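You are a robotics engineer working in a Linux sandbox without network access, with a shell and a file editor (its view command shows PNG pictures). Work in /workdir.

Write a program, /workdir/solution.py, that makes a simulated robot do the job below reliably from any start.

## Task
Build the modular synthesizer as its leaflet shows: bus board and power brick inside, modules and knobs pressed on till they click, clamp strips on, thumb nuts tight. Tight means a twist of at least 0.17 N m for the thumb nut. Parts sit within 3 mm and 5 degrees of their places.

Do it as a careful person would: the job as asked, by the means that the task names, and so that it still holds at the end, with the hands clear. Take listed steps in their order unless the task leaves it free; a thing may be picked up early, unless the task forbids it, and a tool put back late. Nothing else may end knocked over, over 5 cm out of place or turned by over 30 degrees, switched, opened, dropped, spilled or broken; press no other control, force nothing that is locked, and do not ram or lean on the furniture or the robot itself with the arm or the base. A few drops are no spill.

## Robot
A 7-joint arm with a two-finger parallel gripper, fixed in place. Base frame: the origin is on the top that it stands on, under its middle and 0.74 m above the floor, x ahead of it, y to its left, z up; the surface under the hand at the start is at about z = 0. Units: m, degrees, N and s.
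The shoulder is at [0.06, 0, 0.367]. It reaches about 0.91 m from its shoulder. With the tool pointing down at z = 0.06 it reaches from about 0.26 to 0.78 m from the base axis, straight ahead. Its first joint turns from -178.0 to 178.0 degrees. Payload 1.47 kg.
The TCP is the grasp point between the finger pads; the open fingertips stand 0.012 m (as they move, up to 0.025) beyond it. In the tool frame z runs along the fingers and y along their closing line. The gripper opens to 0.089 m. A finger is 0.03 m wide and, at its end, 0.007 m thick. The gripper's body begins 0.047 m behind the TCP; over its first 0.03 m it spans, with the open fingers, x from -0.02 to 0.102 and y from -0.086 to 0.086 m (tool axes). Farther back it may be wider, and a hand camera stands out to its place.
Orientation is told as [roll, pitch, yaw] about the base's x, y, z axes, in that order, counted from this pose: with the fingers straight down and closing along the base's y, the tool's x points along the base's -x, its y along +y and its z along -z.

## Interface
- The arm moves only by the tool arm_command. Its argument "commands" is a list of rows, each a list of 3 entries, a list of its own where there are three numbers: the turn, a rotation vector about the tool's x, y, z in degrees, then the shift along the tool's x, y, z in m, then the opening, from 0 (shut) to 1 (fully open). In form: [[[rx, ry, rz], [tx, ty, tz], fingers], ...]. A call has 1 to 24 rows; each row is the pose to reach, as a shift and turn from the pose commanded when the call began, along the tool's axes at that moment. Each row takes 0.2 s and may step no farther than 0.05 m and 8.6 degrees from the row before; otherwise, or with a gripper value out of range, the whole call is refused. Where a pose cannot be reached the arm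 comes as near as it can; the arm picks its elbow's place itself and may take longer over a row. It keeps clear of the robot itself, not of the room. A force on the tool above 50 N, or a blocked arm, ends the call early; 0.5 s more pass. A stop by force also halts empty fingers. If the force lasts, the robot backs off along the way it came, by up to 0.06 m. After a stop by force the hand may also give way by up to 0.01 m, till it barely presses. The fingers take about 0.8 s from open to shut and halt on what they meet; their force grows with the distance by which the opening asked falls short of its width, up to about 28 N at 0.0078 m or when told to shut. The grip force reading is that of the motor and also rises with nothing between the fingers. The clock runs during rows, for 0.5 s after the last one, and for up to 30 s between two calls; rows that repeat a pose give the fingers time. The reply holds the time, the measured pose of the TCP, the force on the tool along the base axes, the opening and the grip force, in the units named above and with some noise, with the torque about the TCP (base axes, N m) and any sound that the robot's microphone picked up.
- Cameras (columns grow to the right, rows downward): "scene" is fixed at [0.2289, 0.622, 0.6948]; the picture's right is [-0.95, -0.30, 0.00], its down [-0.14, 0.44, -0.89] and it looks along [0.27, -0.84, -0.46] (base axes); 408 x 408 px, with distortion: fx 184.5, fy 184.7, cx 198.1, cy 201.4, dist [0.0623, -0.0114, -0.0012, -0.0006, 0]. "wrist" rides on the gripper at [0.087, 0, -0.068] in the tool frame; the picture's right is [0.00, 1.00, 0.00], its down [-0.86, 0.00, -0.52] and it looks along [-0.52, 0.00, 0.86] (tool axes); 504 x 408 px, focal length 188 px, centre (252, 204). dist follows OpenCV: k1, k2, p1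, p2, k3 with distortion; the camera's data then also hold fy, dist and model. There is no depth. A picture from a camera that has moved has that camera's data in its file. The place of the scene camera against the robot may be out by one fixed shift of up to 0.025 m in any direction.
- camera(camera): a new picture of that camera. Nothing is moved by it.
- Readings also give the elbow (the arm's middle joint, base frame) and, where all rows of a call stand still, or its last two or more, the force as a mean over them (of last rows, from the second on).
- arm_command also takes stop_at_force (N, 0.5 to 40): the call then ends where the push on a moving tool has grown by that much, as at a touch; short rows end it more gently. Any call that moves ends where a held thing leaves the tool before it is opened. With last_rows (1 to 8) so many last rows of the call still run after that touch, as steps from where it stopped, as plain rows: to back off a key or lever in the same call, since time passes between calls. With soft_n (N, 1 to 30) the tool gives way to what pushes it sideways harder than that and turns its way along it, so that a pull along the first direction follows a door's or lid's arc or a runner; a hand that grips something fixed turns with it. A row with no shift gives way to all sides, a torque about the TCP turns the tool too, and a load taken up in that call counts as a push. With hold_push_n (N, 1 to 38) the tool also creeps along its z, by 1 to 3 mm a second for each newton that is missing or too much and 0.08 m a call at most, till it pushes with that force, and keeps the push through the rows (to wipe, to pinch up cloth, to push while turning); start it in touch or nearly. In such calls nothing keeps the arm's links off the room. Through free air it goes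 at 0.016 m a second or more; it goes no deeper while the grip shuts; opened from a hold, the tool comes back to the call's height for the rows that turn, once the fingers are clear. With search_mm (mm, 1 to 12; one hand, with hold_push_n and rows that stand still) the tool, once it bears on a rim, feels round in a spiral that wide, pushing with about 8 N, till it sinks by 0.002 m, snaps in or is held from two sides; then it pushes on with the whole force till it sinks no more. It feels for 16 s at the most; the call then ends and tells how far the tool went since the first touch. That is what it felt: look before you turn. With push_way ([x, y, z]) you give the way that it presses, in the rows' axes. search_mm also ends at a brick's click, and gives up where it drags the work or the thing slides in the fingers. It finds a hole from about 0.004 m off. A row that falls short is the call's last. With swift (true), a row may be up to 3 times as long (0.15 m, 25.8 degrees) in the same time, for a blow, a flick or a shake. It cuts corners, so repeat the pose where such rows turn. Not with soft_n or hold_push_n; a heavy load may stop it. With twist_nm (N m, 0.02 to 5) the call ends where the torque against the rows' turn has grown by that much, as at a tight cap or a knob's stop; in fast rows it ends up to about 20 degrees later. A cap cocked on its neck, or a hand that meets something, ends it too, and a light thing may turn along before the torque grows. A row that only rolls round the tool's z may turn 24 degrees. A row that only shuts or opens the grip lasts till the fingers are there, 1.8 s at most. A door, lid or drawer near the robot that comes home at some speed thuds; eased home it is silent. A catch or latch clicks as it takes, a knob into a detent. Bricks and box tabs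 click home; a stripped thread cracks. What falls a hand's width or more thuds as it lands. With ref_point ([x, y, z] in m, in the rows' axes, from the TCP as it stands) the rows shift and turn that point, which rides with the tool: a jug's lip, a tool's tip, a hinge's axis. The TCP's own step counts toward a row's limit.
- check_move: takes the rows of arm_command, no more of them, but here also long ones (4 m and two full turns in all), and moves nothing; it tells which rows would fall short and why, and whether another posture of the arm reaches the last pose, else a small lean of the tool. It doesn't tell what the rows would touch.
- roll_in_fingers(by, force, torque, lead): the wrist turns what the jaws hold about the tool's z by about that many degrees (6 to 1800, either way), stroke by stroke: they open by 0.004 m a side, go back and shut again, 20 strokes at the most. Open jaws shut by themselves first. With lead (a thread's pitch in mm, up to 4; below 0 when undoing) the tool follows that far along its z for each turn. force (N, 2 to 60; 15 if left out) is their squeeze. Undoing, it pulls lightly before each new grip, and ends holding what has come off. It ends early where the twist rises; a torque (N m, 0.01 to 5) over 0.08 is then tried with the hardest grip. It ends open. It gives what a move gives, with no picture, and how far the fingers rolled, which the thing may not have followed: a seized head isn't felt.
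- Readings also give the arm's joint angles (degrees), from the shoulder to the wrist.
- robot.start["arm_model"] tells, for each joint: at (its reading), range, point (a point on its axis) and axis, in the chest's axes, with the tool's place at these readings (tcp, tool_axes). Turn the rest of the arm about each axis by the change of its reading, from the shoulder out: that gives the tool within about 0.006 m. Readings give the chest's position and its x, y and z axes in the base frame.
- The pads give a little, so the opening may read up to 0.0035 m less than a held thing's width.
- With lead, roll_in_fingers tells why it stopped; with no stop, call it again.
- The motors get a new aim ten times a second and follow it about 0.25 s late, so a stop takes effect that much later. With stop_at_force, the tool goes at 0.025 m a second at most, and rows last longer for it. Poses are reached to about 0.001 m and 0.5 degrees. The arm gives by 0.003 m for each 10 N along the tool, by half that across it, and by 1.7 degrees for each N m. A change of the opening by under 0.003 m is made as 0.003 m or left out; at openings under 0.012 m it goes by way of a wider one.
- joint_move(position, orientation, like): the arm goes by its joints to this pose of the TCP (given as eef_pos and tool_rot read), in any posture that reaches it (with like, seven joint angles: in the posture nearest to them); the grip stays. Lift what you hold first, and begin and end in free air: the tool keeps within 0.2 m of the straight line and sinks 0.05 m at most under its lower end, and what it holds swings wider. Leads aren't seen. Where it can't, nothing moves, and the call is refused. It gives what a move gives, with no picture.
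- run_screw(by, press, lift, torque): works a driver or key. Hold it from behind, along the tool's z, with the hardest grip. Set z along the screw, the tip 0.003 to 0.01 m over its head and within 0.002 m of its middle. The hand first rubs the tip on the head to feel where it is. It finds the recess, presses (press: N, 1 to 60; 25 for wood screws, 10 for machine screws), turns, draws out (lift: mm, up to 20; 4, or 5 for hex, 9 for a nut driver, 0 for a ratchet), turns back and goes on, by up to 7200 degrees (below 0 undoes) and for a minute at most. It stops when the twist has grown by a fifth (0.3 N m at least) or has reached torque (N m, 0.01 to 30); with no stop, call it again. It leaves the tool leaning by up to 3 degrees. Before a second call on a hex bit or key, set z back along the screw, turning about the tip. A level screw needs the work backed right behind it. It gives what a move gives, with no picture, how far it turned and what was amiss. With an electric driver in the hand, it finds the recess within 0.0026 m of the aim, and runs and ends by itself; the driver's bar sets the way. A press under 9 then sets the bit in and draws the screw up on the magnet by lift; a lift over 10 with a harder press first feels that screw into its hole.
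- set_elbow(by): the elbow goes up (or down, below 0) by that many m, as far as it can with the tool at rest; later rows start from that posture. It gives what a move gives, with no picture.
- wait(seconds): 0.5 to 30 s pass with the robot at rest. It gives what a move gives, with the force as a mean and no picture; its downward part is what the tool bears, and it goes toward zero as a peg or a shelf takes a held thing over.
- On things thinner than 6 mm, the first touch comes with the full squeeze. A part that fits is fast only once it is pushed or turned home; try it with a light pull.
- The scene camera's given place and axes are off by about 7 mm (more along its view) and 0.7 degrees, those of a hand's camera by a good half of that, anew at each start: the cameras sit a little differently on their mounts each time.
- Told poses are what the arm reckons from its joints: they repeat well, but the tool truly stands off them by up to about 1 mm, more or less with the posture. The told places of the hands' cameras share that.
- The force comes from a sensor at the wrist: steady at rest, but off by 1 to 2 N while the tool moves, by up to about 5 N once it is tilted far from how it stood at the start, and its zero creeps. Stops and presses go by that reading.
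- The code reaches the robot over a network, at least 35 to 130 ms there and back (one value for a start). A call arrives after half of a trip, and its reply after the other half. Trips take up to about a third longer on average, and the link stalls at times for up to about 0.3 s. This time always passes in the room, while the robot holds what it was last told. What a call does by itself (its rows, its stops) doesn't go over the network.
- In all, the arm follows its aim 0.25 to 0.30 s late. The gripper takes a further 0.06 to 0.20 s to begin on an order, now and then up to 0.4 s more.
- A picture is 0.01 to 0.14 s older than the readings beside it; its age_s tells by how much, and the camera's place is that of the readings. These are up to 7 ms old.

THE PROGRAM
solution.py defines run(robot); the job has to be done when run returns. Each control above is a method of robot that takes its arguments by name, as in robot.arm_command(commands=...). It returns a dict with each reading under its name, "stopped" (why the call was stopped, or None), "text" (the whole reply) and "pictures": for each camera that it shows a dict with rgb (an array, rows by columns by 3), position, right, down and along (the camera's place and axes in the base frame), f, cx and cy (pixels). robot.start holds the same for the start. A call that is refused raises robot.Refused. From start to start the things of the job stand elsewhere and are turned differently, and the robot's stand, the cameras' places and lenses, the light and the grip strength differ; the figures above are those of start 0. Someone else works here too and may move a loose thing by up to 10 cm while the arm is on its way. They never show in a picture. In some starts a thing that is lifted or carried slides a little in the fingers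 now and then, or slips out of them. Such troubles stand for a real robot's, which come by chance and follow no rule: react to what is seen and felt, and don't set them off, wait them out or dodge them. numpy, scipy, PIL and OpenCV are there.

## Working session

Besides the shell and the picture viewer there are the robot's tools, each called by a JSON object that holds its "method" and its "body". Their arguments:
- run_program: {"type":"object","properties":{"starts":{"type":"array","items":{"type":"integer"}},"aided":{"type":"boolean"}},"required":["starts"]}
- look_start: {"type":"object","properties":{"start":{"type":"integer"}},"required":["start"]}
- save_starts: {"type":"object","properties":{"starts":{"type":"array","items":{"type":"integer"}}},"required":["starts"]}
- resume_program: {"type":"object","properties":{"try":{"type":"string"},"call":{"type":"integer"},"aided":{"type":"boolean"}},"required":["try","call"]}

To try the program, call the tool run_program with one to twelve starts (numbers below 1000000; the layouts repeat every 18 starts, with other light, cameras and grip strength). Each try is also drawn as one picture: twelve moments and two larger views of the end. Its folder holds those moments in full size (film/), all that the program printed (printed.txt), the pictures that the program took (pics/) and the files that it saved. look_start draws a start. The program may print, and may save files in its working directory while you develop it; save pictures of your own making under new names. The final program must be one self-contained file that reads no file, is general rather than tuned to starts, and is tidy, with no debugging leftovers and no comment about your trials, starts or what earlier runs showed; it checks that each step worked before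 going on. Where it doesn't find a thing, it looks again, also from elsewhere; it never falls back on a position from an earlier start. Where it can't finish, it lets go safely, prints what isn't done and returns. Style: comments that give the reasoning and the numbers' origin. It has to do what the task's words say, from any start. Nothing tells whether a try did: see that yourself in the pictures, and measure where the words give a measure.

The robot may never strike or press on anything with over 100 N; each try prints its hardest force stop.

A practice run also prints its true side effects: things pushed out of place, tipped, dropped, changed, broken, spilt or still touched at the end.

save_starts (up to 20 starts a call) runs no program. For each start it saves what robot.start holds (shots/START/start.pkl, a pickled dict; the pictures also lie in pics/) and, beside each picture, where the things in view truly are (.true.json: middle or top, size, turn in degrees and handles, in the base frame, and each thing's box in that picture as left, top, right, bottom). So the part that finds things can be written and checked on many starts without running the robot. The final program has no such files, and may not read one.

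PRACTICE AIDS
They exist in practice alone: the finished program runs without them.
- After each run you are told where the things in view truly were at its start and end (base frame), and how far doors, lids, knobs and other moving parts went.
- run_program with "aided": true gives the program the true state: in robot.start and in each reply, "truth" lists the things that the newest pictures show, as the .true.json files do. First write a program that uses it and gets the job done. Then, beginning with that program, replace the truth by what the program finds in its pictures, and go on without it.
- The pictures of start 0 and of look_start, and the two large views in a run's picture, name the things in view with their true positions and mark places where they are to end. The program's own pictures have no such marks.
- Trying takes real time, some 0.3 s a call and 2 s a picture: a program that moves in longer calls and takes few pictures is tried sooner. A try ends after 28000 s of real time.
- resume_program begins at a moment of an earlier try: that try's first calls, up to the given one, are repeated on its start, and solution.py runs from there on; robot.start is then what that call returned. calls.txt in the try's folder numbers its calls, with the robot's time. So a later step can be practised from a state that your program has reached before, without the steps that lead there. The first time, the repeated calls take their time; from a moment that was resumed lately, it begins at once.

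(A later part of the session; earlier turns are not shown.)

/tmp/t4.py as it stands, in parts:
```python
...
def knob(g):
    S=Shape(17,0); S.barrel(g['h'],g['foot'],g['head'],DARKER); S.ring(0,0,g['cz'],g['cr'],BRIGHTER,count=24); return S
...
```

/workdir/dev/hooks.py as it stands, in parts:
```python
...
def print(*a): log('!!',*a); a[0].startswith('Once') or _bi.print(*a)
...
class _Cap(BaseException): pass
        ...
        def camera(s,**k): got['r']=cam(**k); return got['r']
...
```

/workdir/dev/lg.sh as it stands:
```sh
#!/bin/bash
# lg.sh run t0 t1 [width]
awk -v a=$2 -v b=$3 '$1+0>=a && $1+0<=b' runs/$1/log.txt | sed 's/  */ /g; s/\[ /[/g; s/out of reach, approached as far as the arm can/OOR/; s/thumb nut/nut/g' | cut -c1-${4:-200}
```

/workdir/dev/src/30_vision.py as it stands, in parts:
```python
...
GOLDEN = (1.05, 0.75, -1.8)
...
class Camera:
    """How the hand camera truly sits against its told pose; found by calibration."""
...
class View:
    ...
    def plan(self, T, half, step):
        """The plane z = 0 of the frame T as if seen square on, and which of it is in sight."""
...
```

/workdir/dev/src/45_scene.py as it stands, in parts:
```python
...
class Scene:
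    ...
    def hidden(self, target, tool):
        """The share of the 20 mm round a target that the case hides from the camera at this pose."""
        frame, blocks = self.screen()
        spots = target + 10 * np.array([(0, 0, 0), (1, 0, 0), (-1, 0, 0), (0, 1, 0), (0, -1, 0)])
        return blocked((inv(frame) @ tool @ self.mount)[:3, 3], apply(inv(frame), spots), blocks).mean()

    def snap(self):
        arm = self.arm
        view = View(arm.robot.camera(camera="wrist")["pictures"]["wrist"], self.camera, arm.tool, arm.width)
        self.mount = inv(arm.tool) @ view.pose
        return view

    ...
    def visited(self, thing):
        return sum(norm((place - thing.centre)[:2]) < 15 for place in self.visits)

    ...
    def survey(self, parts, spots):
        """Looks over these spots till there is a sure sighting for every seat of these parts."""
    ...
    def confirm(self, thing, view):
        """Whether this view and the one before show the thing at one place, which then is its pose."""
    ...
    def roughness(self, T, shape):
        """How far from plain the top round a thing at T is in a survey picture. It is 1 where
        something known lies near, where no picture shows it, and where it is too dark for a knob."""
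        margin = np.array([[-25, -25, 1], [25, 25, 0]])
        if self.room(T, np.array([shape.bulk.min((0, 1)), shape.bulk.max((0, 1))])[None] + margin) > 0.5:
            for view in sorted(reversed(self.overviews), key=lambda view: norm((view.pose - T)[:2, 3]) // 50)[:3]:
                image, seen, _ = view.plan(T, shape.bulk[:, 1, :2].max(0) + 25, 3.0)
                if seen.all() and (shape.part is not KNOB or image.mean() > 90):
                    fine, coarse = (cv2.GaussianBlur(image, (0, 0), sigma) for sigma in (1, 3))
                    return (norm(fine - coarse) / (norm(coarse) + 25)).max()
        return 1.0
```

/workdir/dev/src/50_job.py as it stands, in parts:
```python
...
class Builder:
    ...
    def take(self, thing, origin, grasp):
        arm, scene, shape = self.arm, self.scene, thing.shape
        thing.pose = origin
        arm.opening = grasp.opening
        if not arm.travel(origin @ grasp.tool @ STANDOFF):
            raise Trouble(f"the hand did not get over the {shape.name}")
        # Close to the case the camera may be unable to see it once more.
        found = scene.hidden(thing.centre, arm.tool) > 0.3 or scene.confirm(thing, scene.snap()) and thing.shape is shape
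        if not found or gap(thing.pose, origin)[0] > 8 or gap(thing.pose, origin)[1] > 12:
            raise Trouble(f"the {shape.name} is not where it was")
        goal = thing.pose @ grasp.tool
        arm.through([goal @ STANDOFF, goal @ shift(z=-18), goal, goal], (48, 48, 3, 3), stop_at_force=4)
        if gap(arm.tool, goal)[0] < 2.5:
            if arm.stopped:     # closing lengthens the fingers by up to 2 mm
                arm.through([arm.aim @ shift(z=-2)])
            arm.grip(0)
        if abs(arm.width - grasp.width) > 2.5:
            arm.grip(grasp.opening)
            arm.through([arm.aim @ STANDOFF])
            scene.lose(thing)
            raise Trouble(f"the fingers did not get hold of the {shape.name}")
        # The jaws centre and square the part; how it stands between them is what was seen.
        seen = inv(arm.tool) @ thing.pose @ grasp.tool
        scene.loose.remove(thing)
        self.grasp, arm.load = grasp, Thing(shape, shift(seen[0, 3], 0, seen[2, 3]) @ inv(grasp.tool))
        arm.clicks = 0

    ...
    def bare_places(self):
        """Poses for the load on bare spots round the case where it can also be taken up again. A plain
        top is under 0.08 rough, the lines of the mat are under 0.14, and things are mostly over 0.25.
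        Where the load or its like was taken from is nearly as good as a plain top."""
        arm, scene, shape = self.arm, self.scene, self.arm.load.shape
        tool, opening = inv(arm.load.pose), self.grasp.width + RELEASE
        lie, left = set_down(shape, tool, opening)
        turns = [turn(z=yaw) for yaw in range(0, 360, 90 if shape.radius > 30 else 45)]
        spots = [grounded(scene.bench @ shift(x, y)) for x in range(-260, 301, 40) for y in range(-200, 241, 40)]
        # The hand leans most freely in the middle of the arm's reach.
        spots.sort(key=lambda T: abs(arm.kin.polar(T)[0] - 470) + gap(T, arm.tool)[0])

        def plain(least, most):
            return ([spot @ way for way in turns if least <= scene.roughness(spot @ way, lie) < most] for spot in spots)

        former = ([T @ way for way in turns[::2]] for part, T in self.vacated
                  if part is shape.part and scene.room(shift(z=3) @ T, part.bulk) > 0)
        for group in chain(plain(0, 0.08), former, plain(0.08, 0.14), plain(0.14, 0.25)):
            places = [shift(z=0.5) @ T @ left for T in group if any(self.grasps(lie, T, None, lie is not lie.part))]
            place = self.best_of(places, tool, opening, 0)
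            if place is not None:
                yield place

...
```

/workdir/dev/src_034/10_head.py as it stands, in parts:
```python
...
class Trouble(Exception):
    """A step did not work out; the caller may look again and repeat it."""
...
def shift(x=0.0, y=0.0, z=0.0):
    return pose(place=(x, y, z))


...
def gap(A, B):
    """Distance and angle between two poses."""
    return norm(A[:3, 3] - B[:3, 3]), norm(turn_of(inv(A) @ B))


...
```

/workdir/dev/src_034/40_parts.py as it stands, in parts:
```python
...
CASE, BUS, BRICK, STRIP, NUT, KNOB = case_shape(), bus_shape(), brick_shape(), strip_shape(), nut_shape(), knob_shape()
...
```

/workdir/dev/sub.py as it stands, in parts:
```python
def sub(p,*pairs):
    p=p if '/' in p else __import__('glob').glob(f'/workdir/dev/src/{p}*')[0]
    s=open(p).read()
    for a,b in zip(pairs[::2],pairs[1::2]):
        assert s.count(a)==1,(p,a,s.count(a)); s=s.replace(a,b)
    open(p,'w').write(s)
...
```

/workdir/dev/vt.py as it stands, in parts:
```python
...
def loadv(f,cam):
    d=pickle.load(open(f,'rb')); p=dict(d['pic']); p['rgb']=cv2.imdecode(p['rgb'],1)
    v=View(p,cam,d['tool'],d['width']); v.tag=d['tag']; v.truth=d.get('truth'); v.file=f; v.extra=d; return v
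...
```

View /workdir/v/a.png

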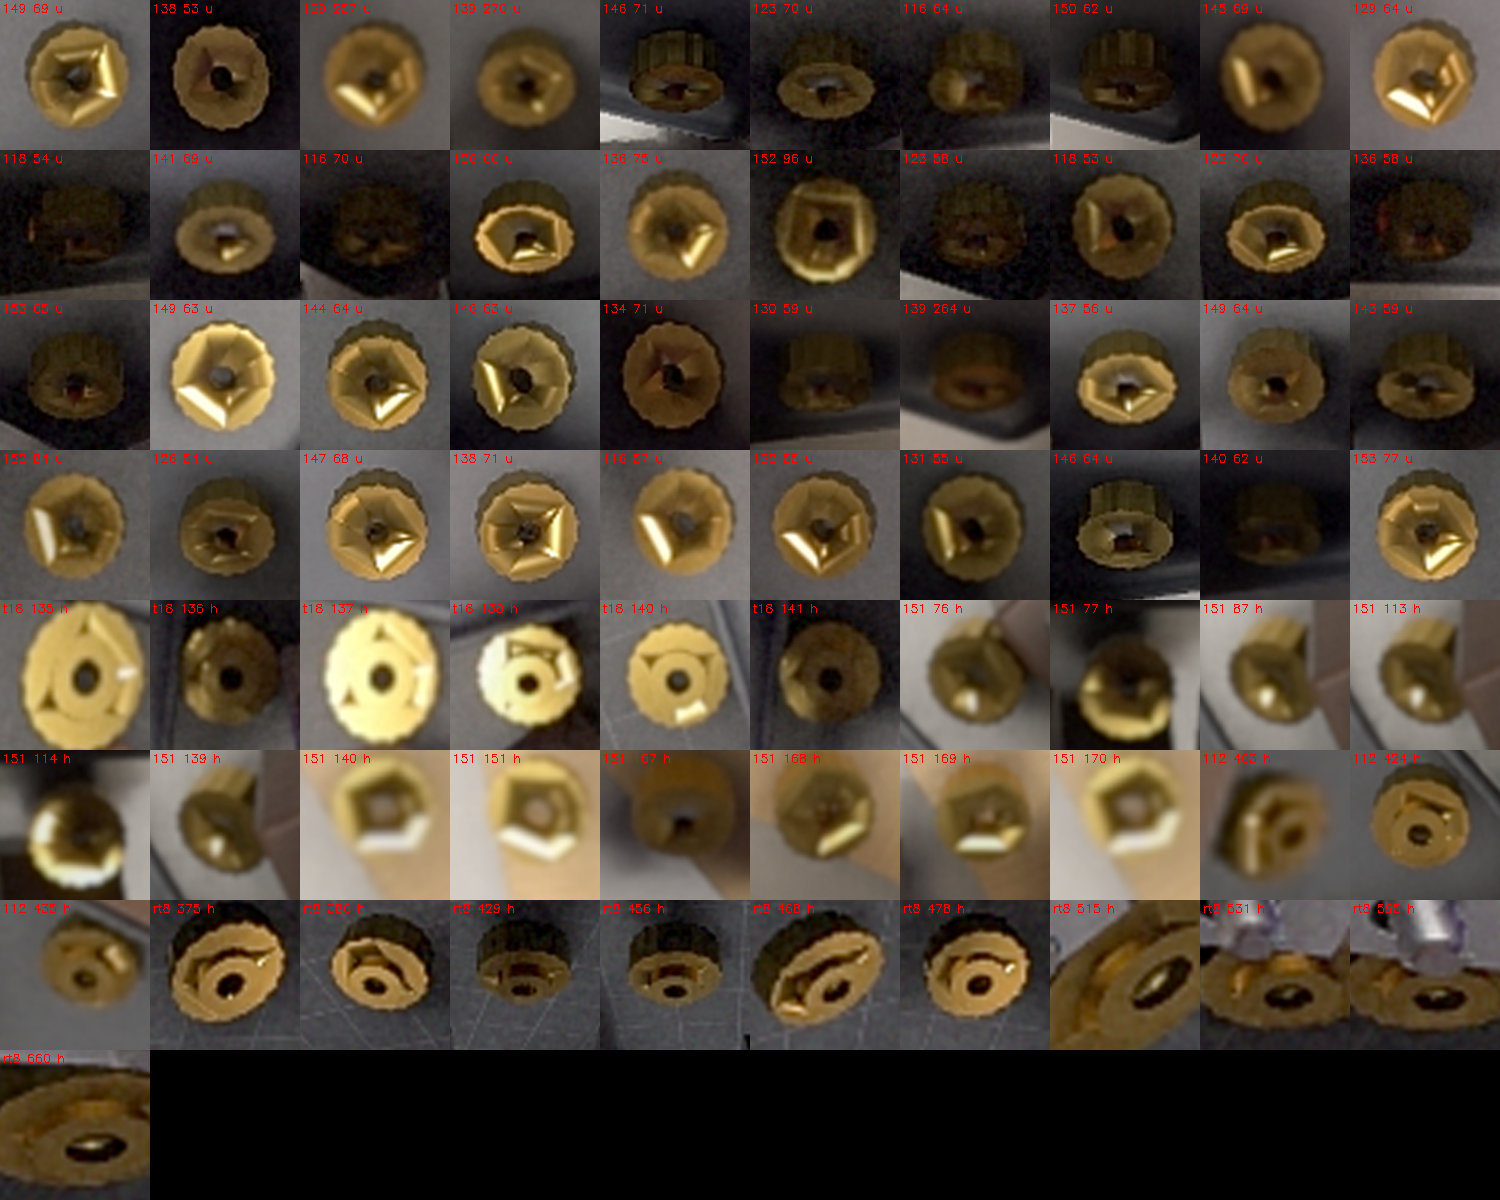

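```bash
cd /workdir; grep -v "^ *[0-9.]* *#" runs/039_start151/log.txt | awk '$1>640' | cut -c1-190 | grep -v " review \| case True" | head -150
```

```text
 642.1 confirm thu True 64 [0.56, 0.76] [358.6 30.1 1.7 y-149.4] moved [0.8 0. ]
 649.7 load thumb nut [0.55, 0.66] [-0.42 -0.14 -0.11] [ 0.   -0.11 -0.03]
 652.9 lowered True off [0.31 0.28 0.84]
 662.6 sits thumb nut True 0.78 [1.4 0.6 0.1 y0.0]
 766.6 sits thumb nut True 0.69 [-0.2 0.7 -0.0 y0.0]
 766.6 === done thumb nut [122. -58.  58.] real 1292 cpu 134
 766.6 === install thumb nut [122.  58.  58.] real 1292 cpu 134
 772.4 confirm thu True 9 [0.5, 0.7] [307.2 27.0 5.1 y-89.5] moved [3.8 0. ]
 772.4 take thu tool on part [2.6 -0.0 31.8 y-0.0 T18.0] open 34 tool [198.9 -43.5 35.8 y-15.0 T18.0]
 779.6 confirm thu True 70 [0.62, 0.73] [307.2 27.6 5.1 y-104.5] moved [0.6 0. ]
 787.9 load thumb nut [0.6, 0.64] [ 0.19 -0.03  0.05] [ 0.01 -0.06 -0.01]
 791.0 lowered True off [ 0.2  -0.25  1.2 ]
 800.5 sits thumb nut True 0.71 [0.6 0.5 0.0 y-0.0]
 904.7 sits thumb nut True 0.71 [-0.9 -0.1 -0.1 y-0.0]
 904.7 === done thumb nut [122.  58.  58.] real 1517 cpu 137
 904.7 === install thumb nut [-122.  -58.   58.] real 1517 cpu 137
 908.1 confirm thu True 57 [0.59, 0.65] [153.8 -59.1 -0.8 y-89.3] moved [1.6 0. ]
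 908.1 take thu tool on part [8.0 -0.0 28.4 y-0.0] open 30 tool [281.4 -190.2 28.4 y90.0]
 924.3 confirm thu True 76 [0.66, 0.59] [150.3 -60.0 4.0 y1.1 T17.0] moved [ 6.  17.1]
 924.3 !! Once more: the thumb nut is not where it was.
 933.2 confirm thu False 77 [0.59, 0.11] [150.3 -60.0 4.0 y1.1 T17.0] moved [0. 0.]
 933.2 note thu0.62[153.0 -60.1 0.0 y-89.3]
 994.1 survey kno0.75[310.0 -26.3 2.0 y-89.3] kno0.73[360.6 -81.7 2.1 y-89.3] kno0.73[310.2 -81.8 2.2 y-89.3] kno0.72[209.4 -26.9 2.8 y-89.3] kno0.72[259.6 -26.6 2.4 y-89.3] kno0.64[259.7 -8
1000.0 confirm thu True 86 [0.61, 0.51] [153.6 -59.1 -0.8 y-89.3] moved [4. 0.]
1000.0 take thu tool on part [8.0 -0.0 28.4 y-0.0] open 34 tool [281.3 -190.3 28.4 y90.0]
1016.1 confirm thu False 87 [0.6, 0.21] [153.6 -59.1 -0.8 y0.7] moved [0. 0.]
1016.1 !! Once more: the thumb nut is not where it was.
1071.9 survey kno0.75[310.0 -26.3 2.0 y-89.3] kno0.73[360.6 -81.7 2.1 y-89.3] kno0.73[310.2 -81.8 2.2 y-89.3] kno0.72[209.4 -26.9 2.8 y-89.3] kno0.72[259.6 -26.6 2.4 y-89.3] kno0.64[259.7 -8
1154.5 survey kno0.75[310.0 -26.3 2.0 y-89.3] kno0.73[360.6 -81.7 2.1 y-89.3] kno0.73[310.2 -81.8 2.2 y-89.3] kno0.72[209.4 -26.9 2.8 y-89.3] kno0.72[259.6 -26.6 2.4 y-89.3] kno0.64[259.7 -8
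1159.2 confirm thu True 96 [0.67, 0.61] [150.0 -59.4 -0.1 y-89.5 T23.1] moved [ 6.3 23.2]
1159.2 take thu tool on part [-2.6 0.0 31.8 y-0.0 T18.0] open 34 tool [279.9 -191.9 31.0 y89.5 T5.8]
1168.5 confirm thu True 113 [0.35, 0.49] [154.8 -59.0 -0.8 y-0.8] moved [ 4.9 23.2]
1168.5 !! Once more: the thumb nut is not where it was.
1223.8 survey kno0.75[310.0 -26.3 2.0 y-89.3] kno0.73[360.6 -81.7 2.1 y-89.3] kno0.73[310.2 -81.8 2.2 y-89.3] kno0.72[209.4 -26.9 2.8 y-89.3] kno0.72[259.6 -26.6 2.4 y-89.3] kno0.64[259.7 -8
1301.1 survey kno0.75[310.0 -26.3 2.0 y-89.3] kno0.73[360.6 -81.7 2.1 y-89.3] kno0.73[310.2 -81.8 2.2 y-89.3] kno0.72[209.4 -26.9 2.8 y-89.3] kno0.72[259.6 -26.6 2.4 y-89.3] kno0.64[259.7 -8
1305.7 confirm thu True 122 [0.57, 0.53] [153.8 -59.4 -0.8 y-89.3] moved [3.8 0. ]
1305.7 take thu tool on part [-8.0 -0.0 28.4 y-0.0] open 34 tool [281.6 -190.2 28.4 y-90.0]
1331.1 lowered True off [0.43 0.11 5.4 ]
1336.2 confirm thu False  [0.35] [101.6 -200.5 4.9 y-89.8 T0.3] moved [0. 0.]
1336.2 note
1345.2 confirm thu False 118 [0.52, 0.13] [1.9 -19.0 55.6 y-89.9 T36.2] moved [0. 0.]
1345.2 note thu0.48[-3.1 28.1 49.7 y-89.3]
1357.5 confirm thu False 141 [0.48, 0.07] [-3.1 28.1 49.7 y-89.3] moved [0. 0.]
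1357.5 note
1418.3 survey kno0.75[310.0 -26.3 2.0 y-89.3] kno0.73[360.6 -81.7 2.1 y-89.3] kno0.73[310.2 -81.8 2.2 y-89.3] kno0.72[209.4 -26.9 2.8 y-89.3] kno0.72[259.6 -26.6 2.4 y-89.3] kno0.64[259.7 -8
1499.6 survey kno0.75[310.0 -26.3 2.0 y-89.3] kno0.73[360.6 -81.7 2.1 y-89.3] kno0.73[310.2 -81.8 2.2 y-89.3] kno0.72[209.4 -26.9 2.8 y-89.3] kno0.72[259.6 -26.6 2.4 y-89.3] kno0.64[259.7 -8
1504.6 confirm thu/side/ False 151 [0.62, 0.47] [99.9 -208.0 2.1 y76.1] moved [0. 0.]
1504.6 note thu0.76[101.6 -201.7 2.4 y-89.3]
1517.8 confirm thu True 167 [0.26, 0.61] [102.6 -201.4 -1.0 y-89.3] moved [3.6 0. ]
1517.8 take thu tool on part [-1.4 0.0 30.6 y-0.0 T10.0] open 34 tool [421.7 -250.5 30.6 y-30.0 T10.0]
1524.0 confirm thu True 168 [0.38, 0.42] [102.6 -200.2 -1.0 y-119.3] moved [1.2 0. ]
1535.7 !! Once more: the thumb nut slipped out of the fingers.
1537.4 confirm thu False  [0.38] [102.3 -200.0 -1.0 y-126.2] moved [0. 0.]
1537.4 note thu0.50[99.8 -208.8 1.2 y-89.3]
1591.5 survey kno0.75[310.0 -26.3 2.0 y-89.3] kno0.73[360.6 -81.7 2.1 y-89.3] kno0.73[310.2 -81.8 2.2 y-89.3] kno0.72[209.4 -26.9 2.8 y-89.3] kno0.72[259.6 -26.6 2.4 y-89.3] kno0.64[259.7 -8
1675.0 survey kno0.75[310.0 -26.3 2.0 y-89.3] kno0.73[360.6 -81.7 2.1 y-89.3] kno0.73[310.2 -81.8 2.2 y-89.3] kno0.72[209.4 -26.9 2.8 y-89.3] kno0.72[259.6 -26.6 2.4 y-89.3] kno0.64[259.7 -8
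1679.9 confirm thu False 179 [0.67, 0.18] [99.2 -207.4 10.0 y-88.0 T21.5] moved [0. 0.]
1679.9 note thu0.73[101.4 -201.6 1.9 y-89.3]
1696.3 confirm thu True 195 [0.17, 0.37] [96.8 -206.3 -1.0 y-89.3] moved [7.1 0. ]
1696.3 take thu tool on part [1.4 -0.0 30.6 y-0.0 T10.0] open 34 tool [428.9 -257.7 30.6 y-30.0 T10.0]
1705.5 confirm thu True 196 [0.1, 0.56] [105.0 -196.2 -1.0 y-119.3] moved [12.9  0. ]
1705.5 !! Once more: the thumb nut is not where it was.
1757.8 survey kno0.75[310.0 -26.3 2.0 y-89.3] kno0.73[360.6 -81.7 2.1 y-89.3] kno0.73[310.2 -81.8 2.2 y-89.3] kno0.72[209.4 -26.9 2.8 y-89.3] kno0.72[259.6 -26.6 2.4 y-89.3] kno0.64[259.7 -8
1835.8 survey kno0.75[310.0 -26.3 2.0 y-89.3] kno0.73[360.6 -81.7 2.1 y-89.3] kno0.73[310.2 -81.8 2.2 y-89.3] kno0.72[209.4 -26.9 2.8 y-89.3] kno0.72[259.6 -26.6 2.4 y-89.3] kno0.64[259.7 -8
1840.1 confirm thu False 201 [0.45, 0.11] [12.3 -18.1 51.2 y-89.3] moved [0. 0.]
1840.1 note
1840.1 !! Once more: no thumb nut is to be found.
1896.8 survey kno0.75[310.0 -26.3 2.0 y-89.3] kno0.73[360.6 -81.7 2.1 y-89.3] kno0.73[310.2 -81.8 2.2 y-89.3] kno0.72[209.4 -26.9 2.8 y-89.3] kno0.72[259.6 -26.6 2.4 y-89.3] kno0.64[259.7 -8
1904.7 confirm thu False 226 [0.45, 0.11] [12.7 -18.0 51.4 y-89.3] moved [0. 0.]
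1904.7 note
1992.7 survey kno0.75[310.0 -26.3 2.0 y-89.3] kno0.73[360.6 -81.7 2.1 y-89.3] kno0.73[310.2 -81.8 2.2 y-89.3] kno0.72[209.4 -26.9 2.8 y-89.3] kno0.72[259.6 -26.6 2.4 y-89.3] kno0.64[259.7 -8
1997.8 confirm thu False 232 [0.63, 0.28] [99.7 -206.4 8.7 y-88.6 T18.0] moved [0. 0.]
1997.8 note thu0.75[101.0 -202.4 2.6 y-89.3]
2013.2 confirm thu False 248 [0.75, 0.18] [101.0 -202.4 2.6 y-89.3] moved [0. 0.]
2013.2 note thu/side/0.67[103.6 -202.8 5.0 y10.0 T18.2]
2027.8 confirm thu True 249 [0.18, 0.53] [101.0 -200.4 -1.0 y10.0] moved [ 7.  18.1]
2027.8 take thu tool on part [-2.6 0.0 31.8 y-0.0 T18.0] open 34 tool [419.9 -251.3 31.8 y-35.7 T18.0]
2036.1 confirm thu False 250 [0.53, 0.21] [101.0 -200.4 -1.0 y-125.0] moved [0. 0.]
2036.1 !! Once more: the thumb nut is not where it was.
2088.9 survey kno0.75[310.0 -26.3 2.0 y-89.3] kno0.73[360.6 -81.7 2.1 y-89.3] kno0.73[310.2 -81.8 2.2 y-89.3] kno0.72[209.4 -26.9 2.8 y-89.3] kno0.72[259.6 -26.6 2.4 y-89.3] kno0.64[259.7 -8
2095.9 confirm thu False 255 [0.51, 0.1] [1.9 -18.8 56.1 y-89.4 T37.5] moved [0. 0.]
2095.9 note thu0.53[-5.5 27.0 51.5 y-89.3]
2189.2 survey kno0.75[310.0 -26.3 2.0 y-89.3] kno0.73[360.6 -81.7 2.1 y-89.3] kno0.73[310.2 -81.8 2.2 y-89.3] kno0.72[209.4 -26.9 2.8 y-89.3] kno0.72[259.6 -26.6 2.4 y-89.3] kno0.64[259.7 -8
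2193.3 confirm thu False 260 [0.53, 0.06] [-5.5 27.0 51.5 y-89.3] moved [0. 0.]
2193.3 note
2204.3 confirm thu True 261 [0.43, 0.64] [103.3 -199.5 -1.0 y-88.1] moved [13.  19.1]
2204.3 take thu tool on part [-2.6 0.0 31.8 y-0.0 T18.0] open 34 tool [418.8 -249.3 31.8 y-28.8 T18.0]
2210.5 confirm thu True 278 [0.41, 0.4] [102.2 -200.8 -1.0 y-118.1] moved [1.7 0. ]
2221.3 !! Once more: the thumb nut slipped out of the fingers.
2268.6 survey kno0.75[310.0 -26.3 2.0 y-89.3] kno0.73[360.6 -81.7 2.1 y-89.3] kno0.73[310.2 -81.8 2.2 y-89.3] kno0.72[209.4 -26.9 2.8 y-89.3] kno0.72[259.6 -26.6 2.4 y-89.3] kno0.64[259.7 -8
2305.1 !! TIME CAP
```

```bash
cd /workdir; dev/lg.sh 039_start151 1305 1337 220; dev/lg.sh 039_start151 1517 1538 220; dev/lg.sh 039_start151 2204 2222 220
```

```text
1305.7 #477 arm_16 [165.9 -25.7 107.2 y-115.0 T15.2] F [0.2, 1.0, 0.4] w 34.0 [-13 2 -31 158 0 36 -18] 
1305.7 #478 v139 locate
1305.7 confirm thu True 122 [0.57, 0.53] [153.8 -59.4 -0.8 y-89.3] moved [3.8 0. ]
1305.7 take thu tool on part [-8.0 -0.0 28.4 y-0.0] open 34 tool [281.6 -190.2 28.4 y-90.0]
1317.4 #479 arm_14 [161.4 -58.6 59.8 y-179.5] F [0.3, 0.8, 0.1] w 34.0 [-21 13 -13 162 28 6 29] 
1320.4 #480 arm_10 [161.8 -58.7 28.5 y-179.4] F [0.4, 0.9, 0.4] w 34.0 [-34 22 2 160 35 -2 23] 
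1321.9 #481 arm_2 [161.7 -58.8 27.7 y-179.4] F [0.2, 0.7, 0.5] w 24.1 [-35 22 2 160 35 -2 23] 
1326.0 #482 arm_16 [101.5 -192.0 115.2 y-89.7 T0.3] F [0.3, 1.0, 0.0] w 24.1 [-12 18 -23 136 15 28 -46] 
1331.1 #483 arm_13 [101.4 -192.6 33.4 y-89.8 T0.3] F [0.4, 0.8, 0.8] w 24.1 [-19 32 -13 133 24 17 -53] stopped in row 10: TOUCH
1331.1 lowered True off [0.43 0.11 5.4 ]
1332.6 #484 arm_2 [101.4 -192.6 33.3 y-89.7 T0.3] F [0.2, 0.9, 0.5] w 28.9 [-19 32 -13 133 24 17 -53] 
1333.6 #485 arm_2 [101.2 -192.1 65.4 y-89.8] F [0.4, 0.8, 0.2] w 28.9 [-16 26 -17 135 21 21 -50] 
1336.2 #486 arm_9 [123.0 -170.0 184.8 y-124.0] F [0.2, 1.0, 0.2] w 28.9 [-3 1 -32 142 1 37 -1] 
1336.2 #487 v140 locate
1336.2 confirm thu False [0.35] [101.6 -200.5 4.9 y-89.8 T0.3] moved [0. 0.]
1336.2 note
1517.8 #546 arm_9 [140.2 -195.2 104.5 y-154.6 T15.2] F [0.2, 0.7, 0.6] w 28.9 [-21 23 -10 126 7 47 28] 
1517.8 #547 v168 locate
1517.8 confirm thu True 167 [0.26, 0.61] [102.6 -201.4 -1.0 y-89.3] moved [3.6 0. ]
1517.8 take thu tool on part [-1.4 0.0 30.6 y-0.0 T10.0] open 34 tool [421.7 -250.5 30.6 y-30.0 T10.0]
1524.0 #548 arm_10 [106.3 -195.0 60.2 y-119.3 T9.9] F [0.2, 0.7, 0.2] w 34.0 [-34 25 1 143 11 2 -14] 
1524.0 #549 v169 take
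1524.0 confirm thu True 168 [0.38, 0.42] [102.6 -200.2 -1.0 y-119.3] moved [1.2 0. ]
1530.5 #550 arm_9 [103.4 -198.6 31.7 y-119.4 T9.9] F [0.4, 0.7, 0.1] w 34.0 [-35 31 2 141 11 -2 -14] stopped in row 9: TOUCH
1531.4 #551 arm_1 [103.4 -198.3 33.9 y-119.4 T9.9] F [0.2, 0.7, 0.0] w 34.0 [-35 31 2 141 11 -1 -14] 
1532.8 #552 arm_2 [103.4 -198.3 33.9 y-119.4 T9.9] F [0.0, 0.8, 0.0] w 24.1 [-35 31 2 141 11 -1 -14] 
1534.3 #553 arm_18 [76.4 -190.0 122.1 y-126.3 T9.8] F [0.4, 0.6, 0.1] w 0.0 [-30 15 -7 142 8 13 -8] stopped in row 4: the held thing left the tool
1535.7 #554 arm_4 [76.4 -190.0 122.1 y-126.3 T9.9] F [0.4, 0.8, -0.1] w 0.0 [-30 15 -7 142 8 13 -8] 
1535.7 !! Once more: the nut slipped out of the fingers.
1537.4 #555 arm_5 [123.4 -170.2 179.7 y-124.0] F [0.4, 0.7, 0.2] w 0.0 [-26 2 -9 142 0 36 0] 
1537.4 #556 v170 locate
1537.4 confirm thu False [0.38] [102.3 -200.0 -1.0 y-126.2] moved [0. 0.]
1537.4 note thu0.50[99.8 -208.8 1.2 y-89.3]
2204.3 #783 arm_4 [105.4 -194.0 118.7 y-124.6 T30.0] F [0.1, 0.5, 0.8] w 34.0 [-34 34 -1 105 1 71 0] 
2204.3 #784 v278 locate
2204.3 confirm thu True 261 [0.43, 0.64] [103.3 -199.5 -1.0 y-88.1] moved [13. 19.1]
2204.3 take thu tool on part [-2.6 0.0 31.8 y-0.0 T18.0] open 34 tool [418.8 -249.3 31.8 y-28.8 T18.0]
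2210.5 #785 arm_13 [108.9 -188.8 61.6 y-118.4 T18.2] F [0.3, 0.6, -0.2] w 34.0 [-46 26 14 149 18 -14 -24] 
2210.5 #786 v279 take
2210.5 confirm thu True 278 [0.41, 0.4] [102.2 -200.8 -1.0 y-118.1] moved [1.7 0. ]
2216.1 #787 arm_9 [103.4 -198.4 32.9 y-118.4 T18.2] F [0.5, 0.7, 0.5] w 34.0 [-45 33 13 145 18 -17 -24] stopped in row 9: TOUCH
2217.0 #788 arm_1 [103.6 -198.2 35.1 y-118.4 T18.2] F [0.3, 0.5, -0.1] w 34.0 [-45 33 13 145 18 -17 -24] 
2218.4 #789 arm_2 [103.6 -198.2 35.1 y-118.4 T18.2] F [0.2, 0.4, 0.0] w 23.7 [-45 33 13 145 18 -17 -24] 
2219.9 #790 arm_11 [41.7 -181.2 123.2 y-130.9 T18.1] F [0.3, 0.7, 0.1] w 0.0 [-40 16 0 145 21 1 -19] stopped in row 4: the held thing left the tool
2221.3 #791 arm_4 [41.8 -181.4 123.2 y-130.8 T18.1] F [0.2, 0.7, 0.2] w 0.0 [-40 16 0 145 21 1 -18] 
2221.3 !! Once more: the nut slipped out of the fingers.
```

```bash
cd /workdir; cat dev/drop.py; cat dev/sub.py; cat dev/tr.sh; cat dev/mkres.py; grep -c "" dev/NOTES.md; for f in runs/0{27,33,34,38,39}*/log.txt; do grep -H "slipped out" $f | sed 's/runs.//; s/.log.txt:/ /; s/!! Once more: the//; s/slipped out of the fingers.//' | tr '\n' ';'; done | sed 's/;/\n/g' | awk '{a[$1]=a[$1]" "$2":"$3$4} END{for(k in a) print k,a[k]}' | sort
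```

```text
# ---- drop test: lets go of some parts on the way, skips the tightening
import random as _rnd
DROP_P=dict(bus=0,pow=0,red=0,blu=0,yel=0,gre=0,whi=0,cla=0,thu=.75,kno=.6)
LAST_STEP=5
STEPS=STEPS[:LAST_STEP]
_D=dict(seat=None,armed=False,carry=False,until=1e9,fails=0,dropped=False)
class _Fail(Exception): pass
class _End(Exception): pass
_inst=Builder.install
def _install(self,seat):
    if _D['seat'] is None: _rnd.seed(int(self.scene.camera.error[0,3]*1e4))
    _D.update(seat=seat,armed=_rnd.random()<DROP_P[seat.shape.name[:3]],until=_S["t"]+420,dropped=False); t0=_S['t']
    try:
        _inst(self,seat)
        if _D['dropped']: log('!! RECOVERED',seat.shape.name,round(_S['t']-t0))
    except (Trouble,_Fail) as t:
        _D['until']=1e9; log('!! FAILED',seat.shape.name,t); _bi.print('FAILED',seat.shape.name); _D['fails']+=1
        if self.arm.load:
            with suppress(Trouble): self.park()
        if self.arm.load: self.let_go()
        if _D['fails']>=2: raise _End
        self.scene.set_built(self.scene.built+[seat])
    _D['until']=1e9
Builder.install=_install
Builder.review=lambda self,seats: None
Builder.tighten=lambda self,seat: None
_call3=Arm.call
def _call4(self,control,**k):
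    if _S['t']>_D['until']: raise _Fail('time')
    rows=k.get('commands',[])
    if _D['armed'] and _D['carry'] and len(rows)>=6:
        _D['armed']=False; _D['dropped']=True; n=_rnd.randrange(1,len(rows)-1); wide=(self.width+14)/FULL_OPENING
        k['commands']=[r[:2]+[wide if i>=n else r[2]] for i,r in enumerate(rows)][:n+2]
        _call3(self,control,**k); log('!! DROP',_n(self.load.shape),n,'of',len(rows),_c(self.tool))
        self.grip(0); self.send([self.aim]*4)
        for t in _S['tr'] or []:
            if t['name'].split()[-1]==self.load.shape.name.split()[-1] and t['name'][:3]==self.load.shape.name[:3] and 'centre' in t and (self.load.shape.symmetry or t.get('tilt',0)>8):
                log('!! LIES tilt',t.get('tilt'),_c(shift(*np.array(t['centre'])*1000)@turn(z=t['yaw'])))
        _D['b'].check_load(_D['from'])
    return _call3(self,control,**k)
Arm.call=_call4
_carry=Builder.carry
def _carry2(self,place):
    _D['carry']=True; _D['b']=self; _D['from']=self.arm.tool
    try: return _carry(self,place)
    finally: _D['carry']=False
Builder.carry=_carry2
_run2=run
def run(robot):
    try: _run2(robot)
    except _End: _bi.print('ended')
def sub(p,*pairs):
    p=p if '/' in p else __import__('glob').glob(f'/workdir/dev/src/{p}*')[0]
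    s=open(p).read()
    for a,b in zip(pairs[::2],pairs[1::2]):
        assert s.count(a)==1,(p,a,s.count(a)); s=s.replace(a,b)
    open(p,'w').write(s)
def cut(p,a,b,new=''):
    p=__import__('glob').glob(f'/workdir/dev/src/{p}*')[0]; s=open(p).read(); i=s.index(a); j=s.index(b,i) if b else len(s); open(p,'w').write(s[:i]+new+s[j:])
#!/bin/bash
# tr.sh run-prefix : trouble overview
for d in runs/$1*; do echo "## $d $(grep '=== done' $d/log.txt | tail -1 | cut -c1-70)"; grep -a '!!\|REFUSED\|left the tool\|Traceback\|Error\|heard: [^s]\|force above\|blocked\|out of reach' $d/log.txt | sed 's/ F \[.*\] stopped/ stopped/; s/ F \[.*\] heard/ heard/; s/ F \[.*\] out of/ out of/; s/Once more: //; s/  */ /g' | cut -c1-120 | awk '{k=$0; sub(/^ *[0-9.]+ /,"",k); if(k==p){n++} else {if(n)print "     x"n+1; print; n=0}; p=k} END{if(n)print "     x"n+1}' | head -${2:-14}; done
# mkres.py run n [count] : harness that resumes after view n of that run and installs the next seat(s)
exec(open('/workdir/dev/vt.py').read())
run,n=sys.argv[1].replace('_','_start'),int(sys.argv[2]); count=int(sys.argv[3]) if len(sys.argv)>3 else 1
v=getv(run,n); x=v.extra
import re
call=[re.search(r'#(\d+) ',l).group(1) for l in open(f'/workdir/runs/{run}/log.txt') if f' v{n} ' in l][0]; print(run,'call',call)
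open('/tmp/res.py','w').write(f'''
def run(robot):
    B=Builder(robot); sc=B.scene; by={{s.shape.name:s.shape for s in SEATS}}
    sc.camera.error=np.array({x['error'].tolist()}); sc.bench=np.array({x['case'].tolist()}); sc.case=Thing(CASE,sc.bench); sc.set_built([SEATS[k] for k in {x['built']}])
    B.arm.opening=B.arm.width if B.arm.width>1 else 0; sc.snap(); todo=[s for s in SEATS if s not in sc.built]; sc.upset.add(todo[0].shape)
    try:
        sc.survey(list(dict.fromkeys(s.shape for s in todo)),NEAR_BY)
        for n,T in {[(n,T.tolist()) for n,T in x['loose']]}:
            if by[n] is todo[0].shape and not any(t.shape.part is by[n] for t in sc.loose): sc.lose(Thing(by[n],np.array(T)))
        for seat in todo[:{count}]: B.install(seat)
    except BaseException: log(_tb.format_exc())
    B.retire()
''')
8
027_start102  90.4:powerbrick
027_start107  187.2:yellowmodule 467.4:thumbnut
027_start108  670.0:thumbnut
027_start110  630.9:thumbnut
033_start112  115.2:redmodule
033_start113  214.1:greenmodule
033_start121  98.6:powerbrick
034_start116  305.2:whitemodule
034_start128  141.1:redmodule
034_start131  106.6:powerbrick
038_start134  274.1:whitemodule
038_start141  339.6:greenmodule
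038_start144  179.3:bluemodule
039_start148  173.8:bluemodule
039_start151  485.2:thumbnut 1535.7:thumbnut 2221.3:thumbnut
039_start152  201.2:yellowmodule
039_start153  932.8:thumbnut 1051.3:thumbnut
039_start154  732.1:thumbnut
039_start155  174.2:bluemodule
```

```bash
cd /workdir; cp -r dev/src dev/src_039; python3 - <<'E'
exec(open('/workdir/dev/sub.py').read())
sub('50','''        # Close to the case the camera may be unable to see it once more.
        found = scene.hidden(thing.centre, arm.tool) > 0.3 or scene.confirm(thing, scene.snap()) and thing.shape is shape
        if not found or gap(thing.pose, origin)[0] > 8 or gap(thing.pose, origin)[1] > 12:
            raise Trouble(f"the {shape.name} is not where it was")
''','''        # Close to the case the camera may be unable to see it once more. If it has been found
        # at this place again and again, it is this last look that errs.
        if scene.hidden(thing.centre, arm.tool) < 0.3:
            found = scene.confirm(thing, scene.snap()) and thing.shape is shape
            if not found or gap(thing.pose, origin)[0] > 8 or gap(thing.pose, origin)[1] > 12:
                if scene.visited(thing) < 4:
                    raise Trouble(f"the {shape.name} is not where it was")
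                thing.shape, thing.pose = shape, origin
''',
'''Where the load or its like was taken from is nearly as good as a plain top."""''',
'''Where the load or its like was taken from is nearly as good as a plain top; for a nut it is
        better, as brass shows best on the dark tray and the rim keeps it from rolling away."""''',
'for y in range(-200, 241, 40)]','for y in range(-160, 241, 40)]',
'''        for group in chain(plain(0, 0.08), former, plain(0.08, 0.14), plain(0.14, 0.25)):
''','''        best = (former, plain(0, 0.08)) if shape.part is NUT else (plain(0, 0.08), former)
        for group in chain(*best, plain(0.08, 0.14), plain(0.14, 0.25)):
''')
sub('45','''something known lies near, where no picture shows it, and where it is too dark for a knob."""''',
'''something known lies near, where no picture shows it, and where a knob or nut would not stand out."""''',
'''                if seen.all() and (shape.part is not KNOB or image.mean() > 90):
''','''                alike = {KNOB: image.mean() < 90, NUT: (image @ GOLDEN).mean() > 0.5 * image.mean()}
                if seen.all() and not alike.get(shape.part):
''')
E
sed -i 's/>2300/>3600/' dev/hooks.py; python3 - <<'E'
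exec(open('/workdir/dev/vt.py').read())
for run in sorted(glob.glob('/workdir/runs/03[89]*')):
    run=run.split('/')[-1]; v=loadv(sorted(glob.glob(f'/workdir/runs/{run}/v0*survey.pkl'))[1],Camera()); v.camera.error=v.extra['error']; C=v.extra['case']
    out=[]
    for p in ((101,-200,6),(0,-120,0),(160,-120,0),(-160,-120,0),(0,-300,0)):
        im,seen,_=v.plan(C@shift(*p),(10,10),3.0); out.append(f"{im.mean():.0f}/{(im@GOLDEN).mean()/im.mean():.2f}" if seen.all() else '-')
    print(run[-3:],*out,end=' | ')
E
```

```text
133 166/0.69 66/0.29 185/0.30 144/0.26 208/0.28 | 134 151/1.02 57/0.98 163/0.36 131/0.36 170/0.37 | 135 129/0.89 79/0.26 150/0.20 175/0.17 155/0.23 | 136 113/0.97 67/0.29 98/0.25 136/0.23 126/0.31 | 137 134/0.81 52/0.85 138/0.15 170/0.13 159/0.17 | 138 179/0.84 67/0.14 203/0.19 195/0.19 214/0.17 | 139 118/1.01 51/0.78 129/0.31 122/0.30 140/0.29 | 140 152/0.58 63/0.01 168/-0.00 121/-0.03 166/0.00 | 141 152/0.71 59/0.29 161/0.03 117/-0.01 179/0.07 | 142 132/0.77 70/0.18 149/0.26 162/0.24 170/0.26 | 143 132/0.92 61/0.21 133/0.20 164/0.20 175/0.24 | 144 143/0.87 43/0.83 149/0.16 107/0.13 157/0.17 | 145 157/0.48 63/0.35 175/0.24 153/0.23 148/0.27 | 146 198/0.65 44/0.74 211/0.11 209/0.14 188/0.12 | 147 185/0.79 72/0.75 207/0.12 195/0.12 218/0.13 | 148 141/0.83 63/0.15 135/0.14 176/0.12 183/0.15 | 149 140/0.87 68/0.15 174/0.17 154/0.16 200/0.18 | 150 124/0.73 51/0.22 120/0.19 133/0.18 132/0.21 | 151 151/0.55 60/0.20 172/0.15 135/0.13 180/0.17 | 152 125/0.91 44/0.79 137/0.23 108/0.22 136/0.24 | 153 120/0.84 75/0.18 144/0.17 162/0.14 151/0.20 | 154 150/0.93 71/0.37 131/0.22 181/0.22 161/0.28 | 155 128/0.82 44/0.87 130/0.14 170/0.12 158/0.14 | 157 165/0.81 73/0.65 179/0.13 171/0.12 192/0.16 | 
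```

```bash
cd /workdir; sed -i 's/(image @ GOLDEN).mean() > 0.5 \* image.mean()/(image @ GOLDEN).mean() > 0.45 * image.mean()/' dev/src/45_scene.py; sed -i 's/thu=.75,kno=.6/thu=1,kno=.4/; s/_S\["t"\]+420/_S["t"]+600/' dev/drop.py; dev/build.sh dev dev/drop.py
```

```text
1989 solution.py
```

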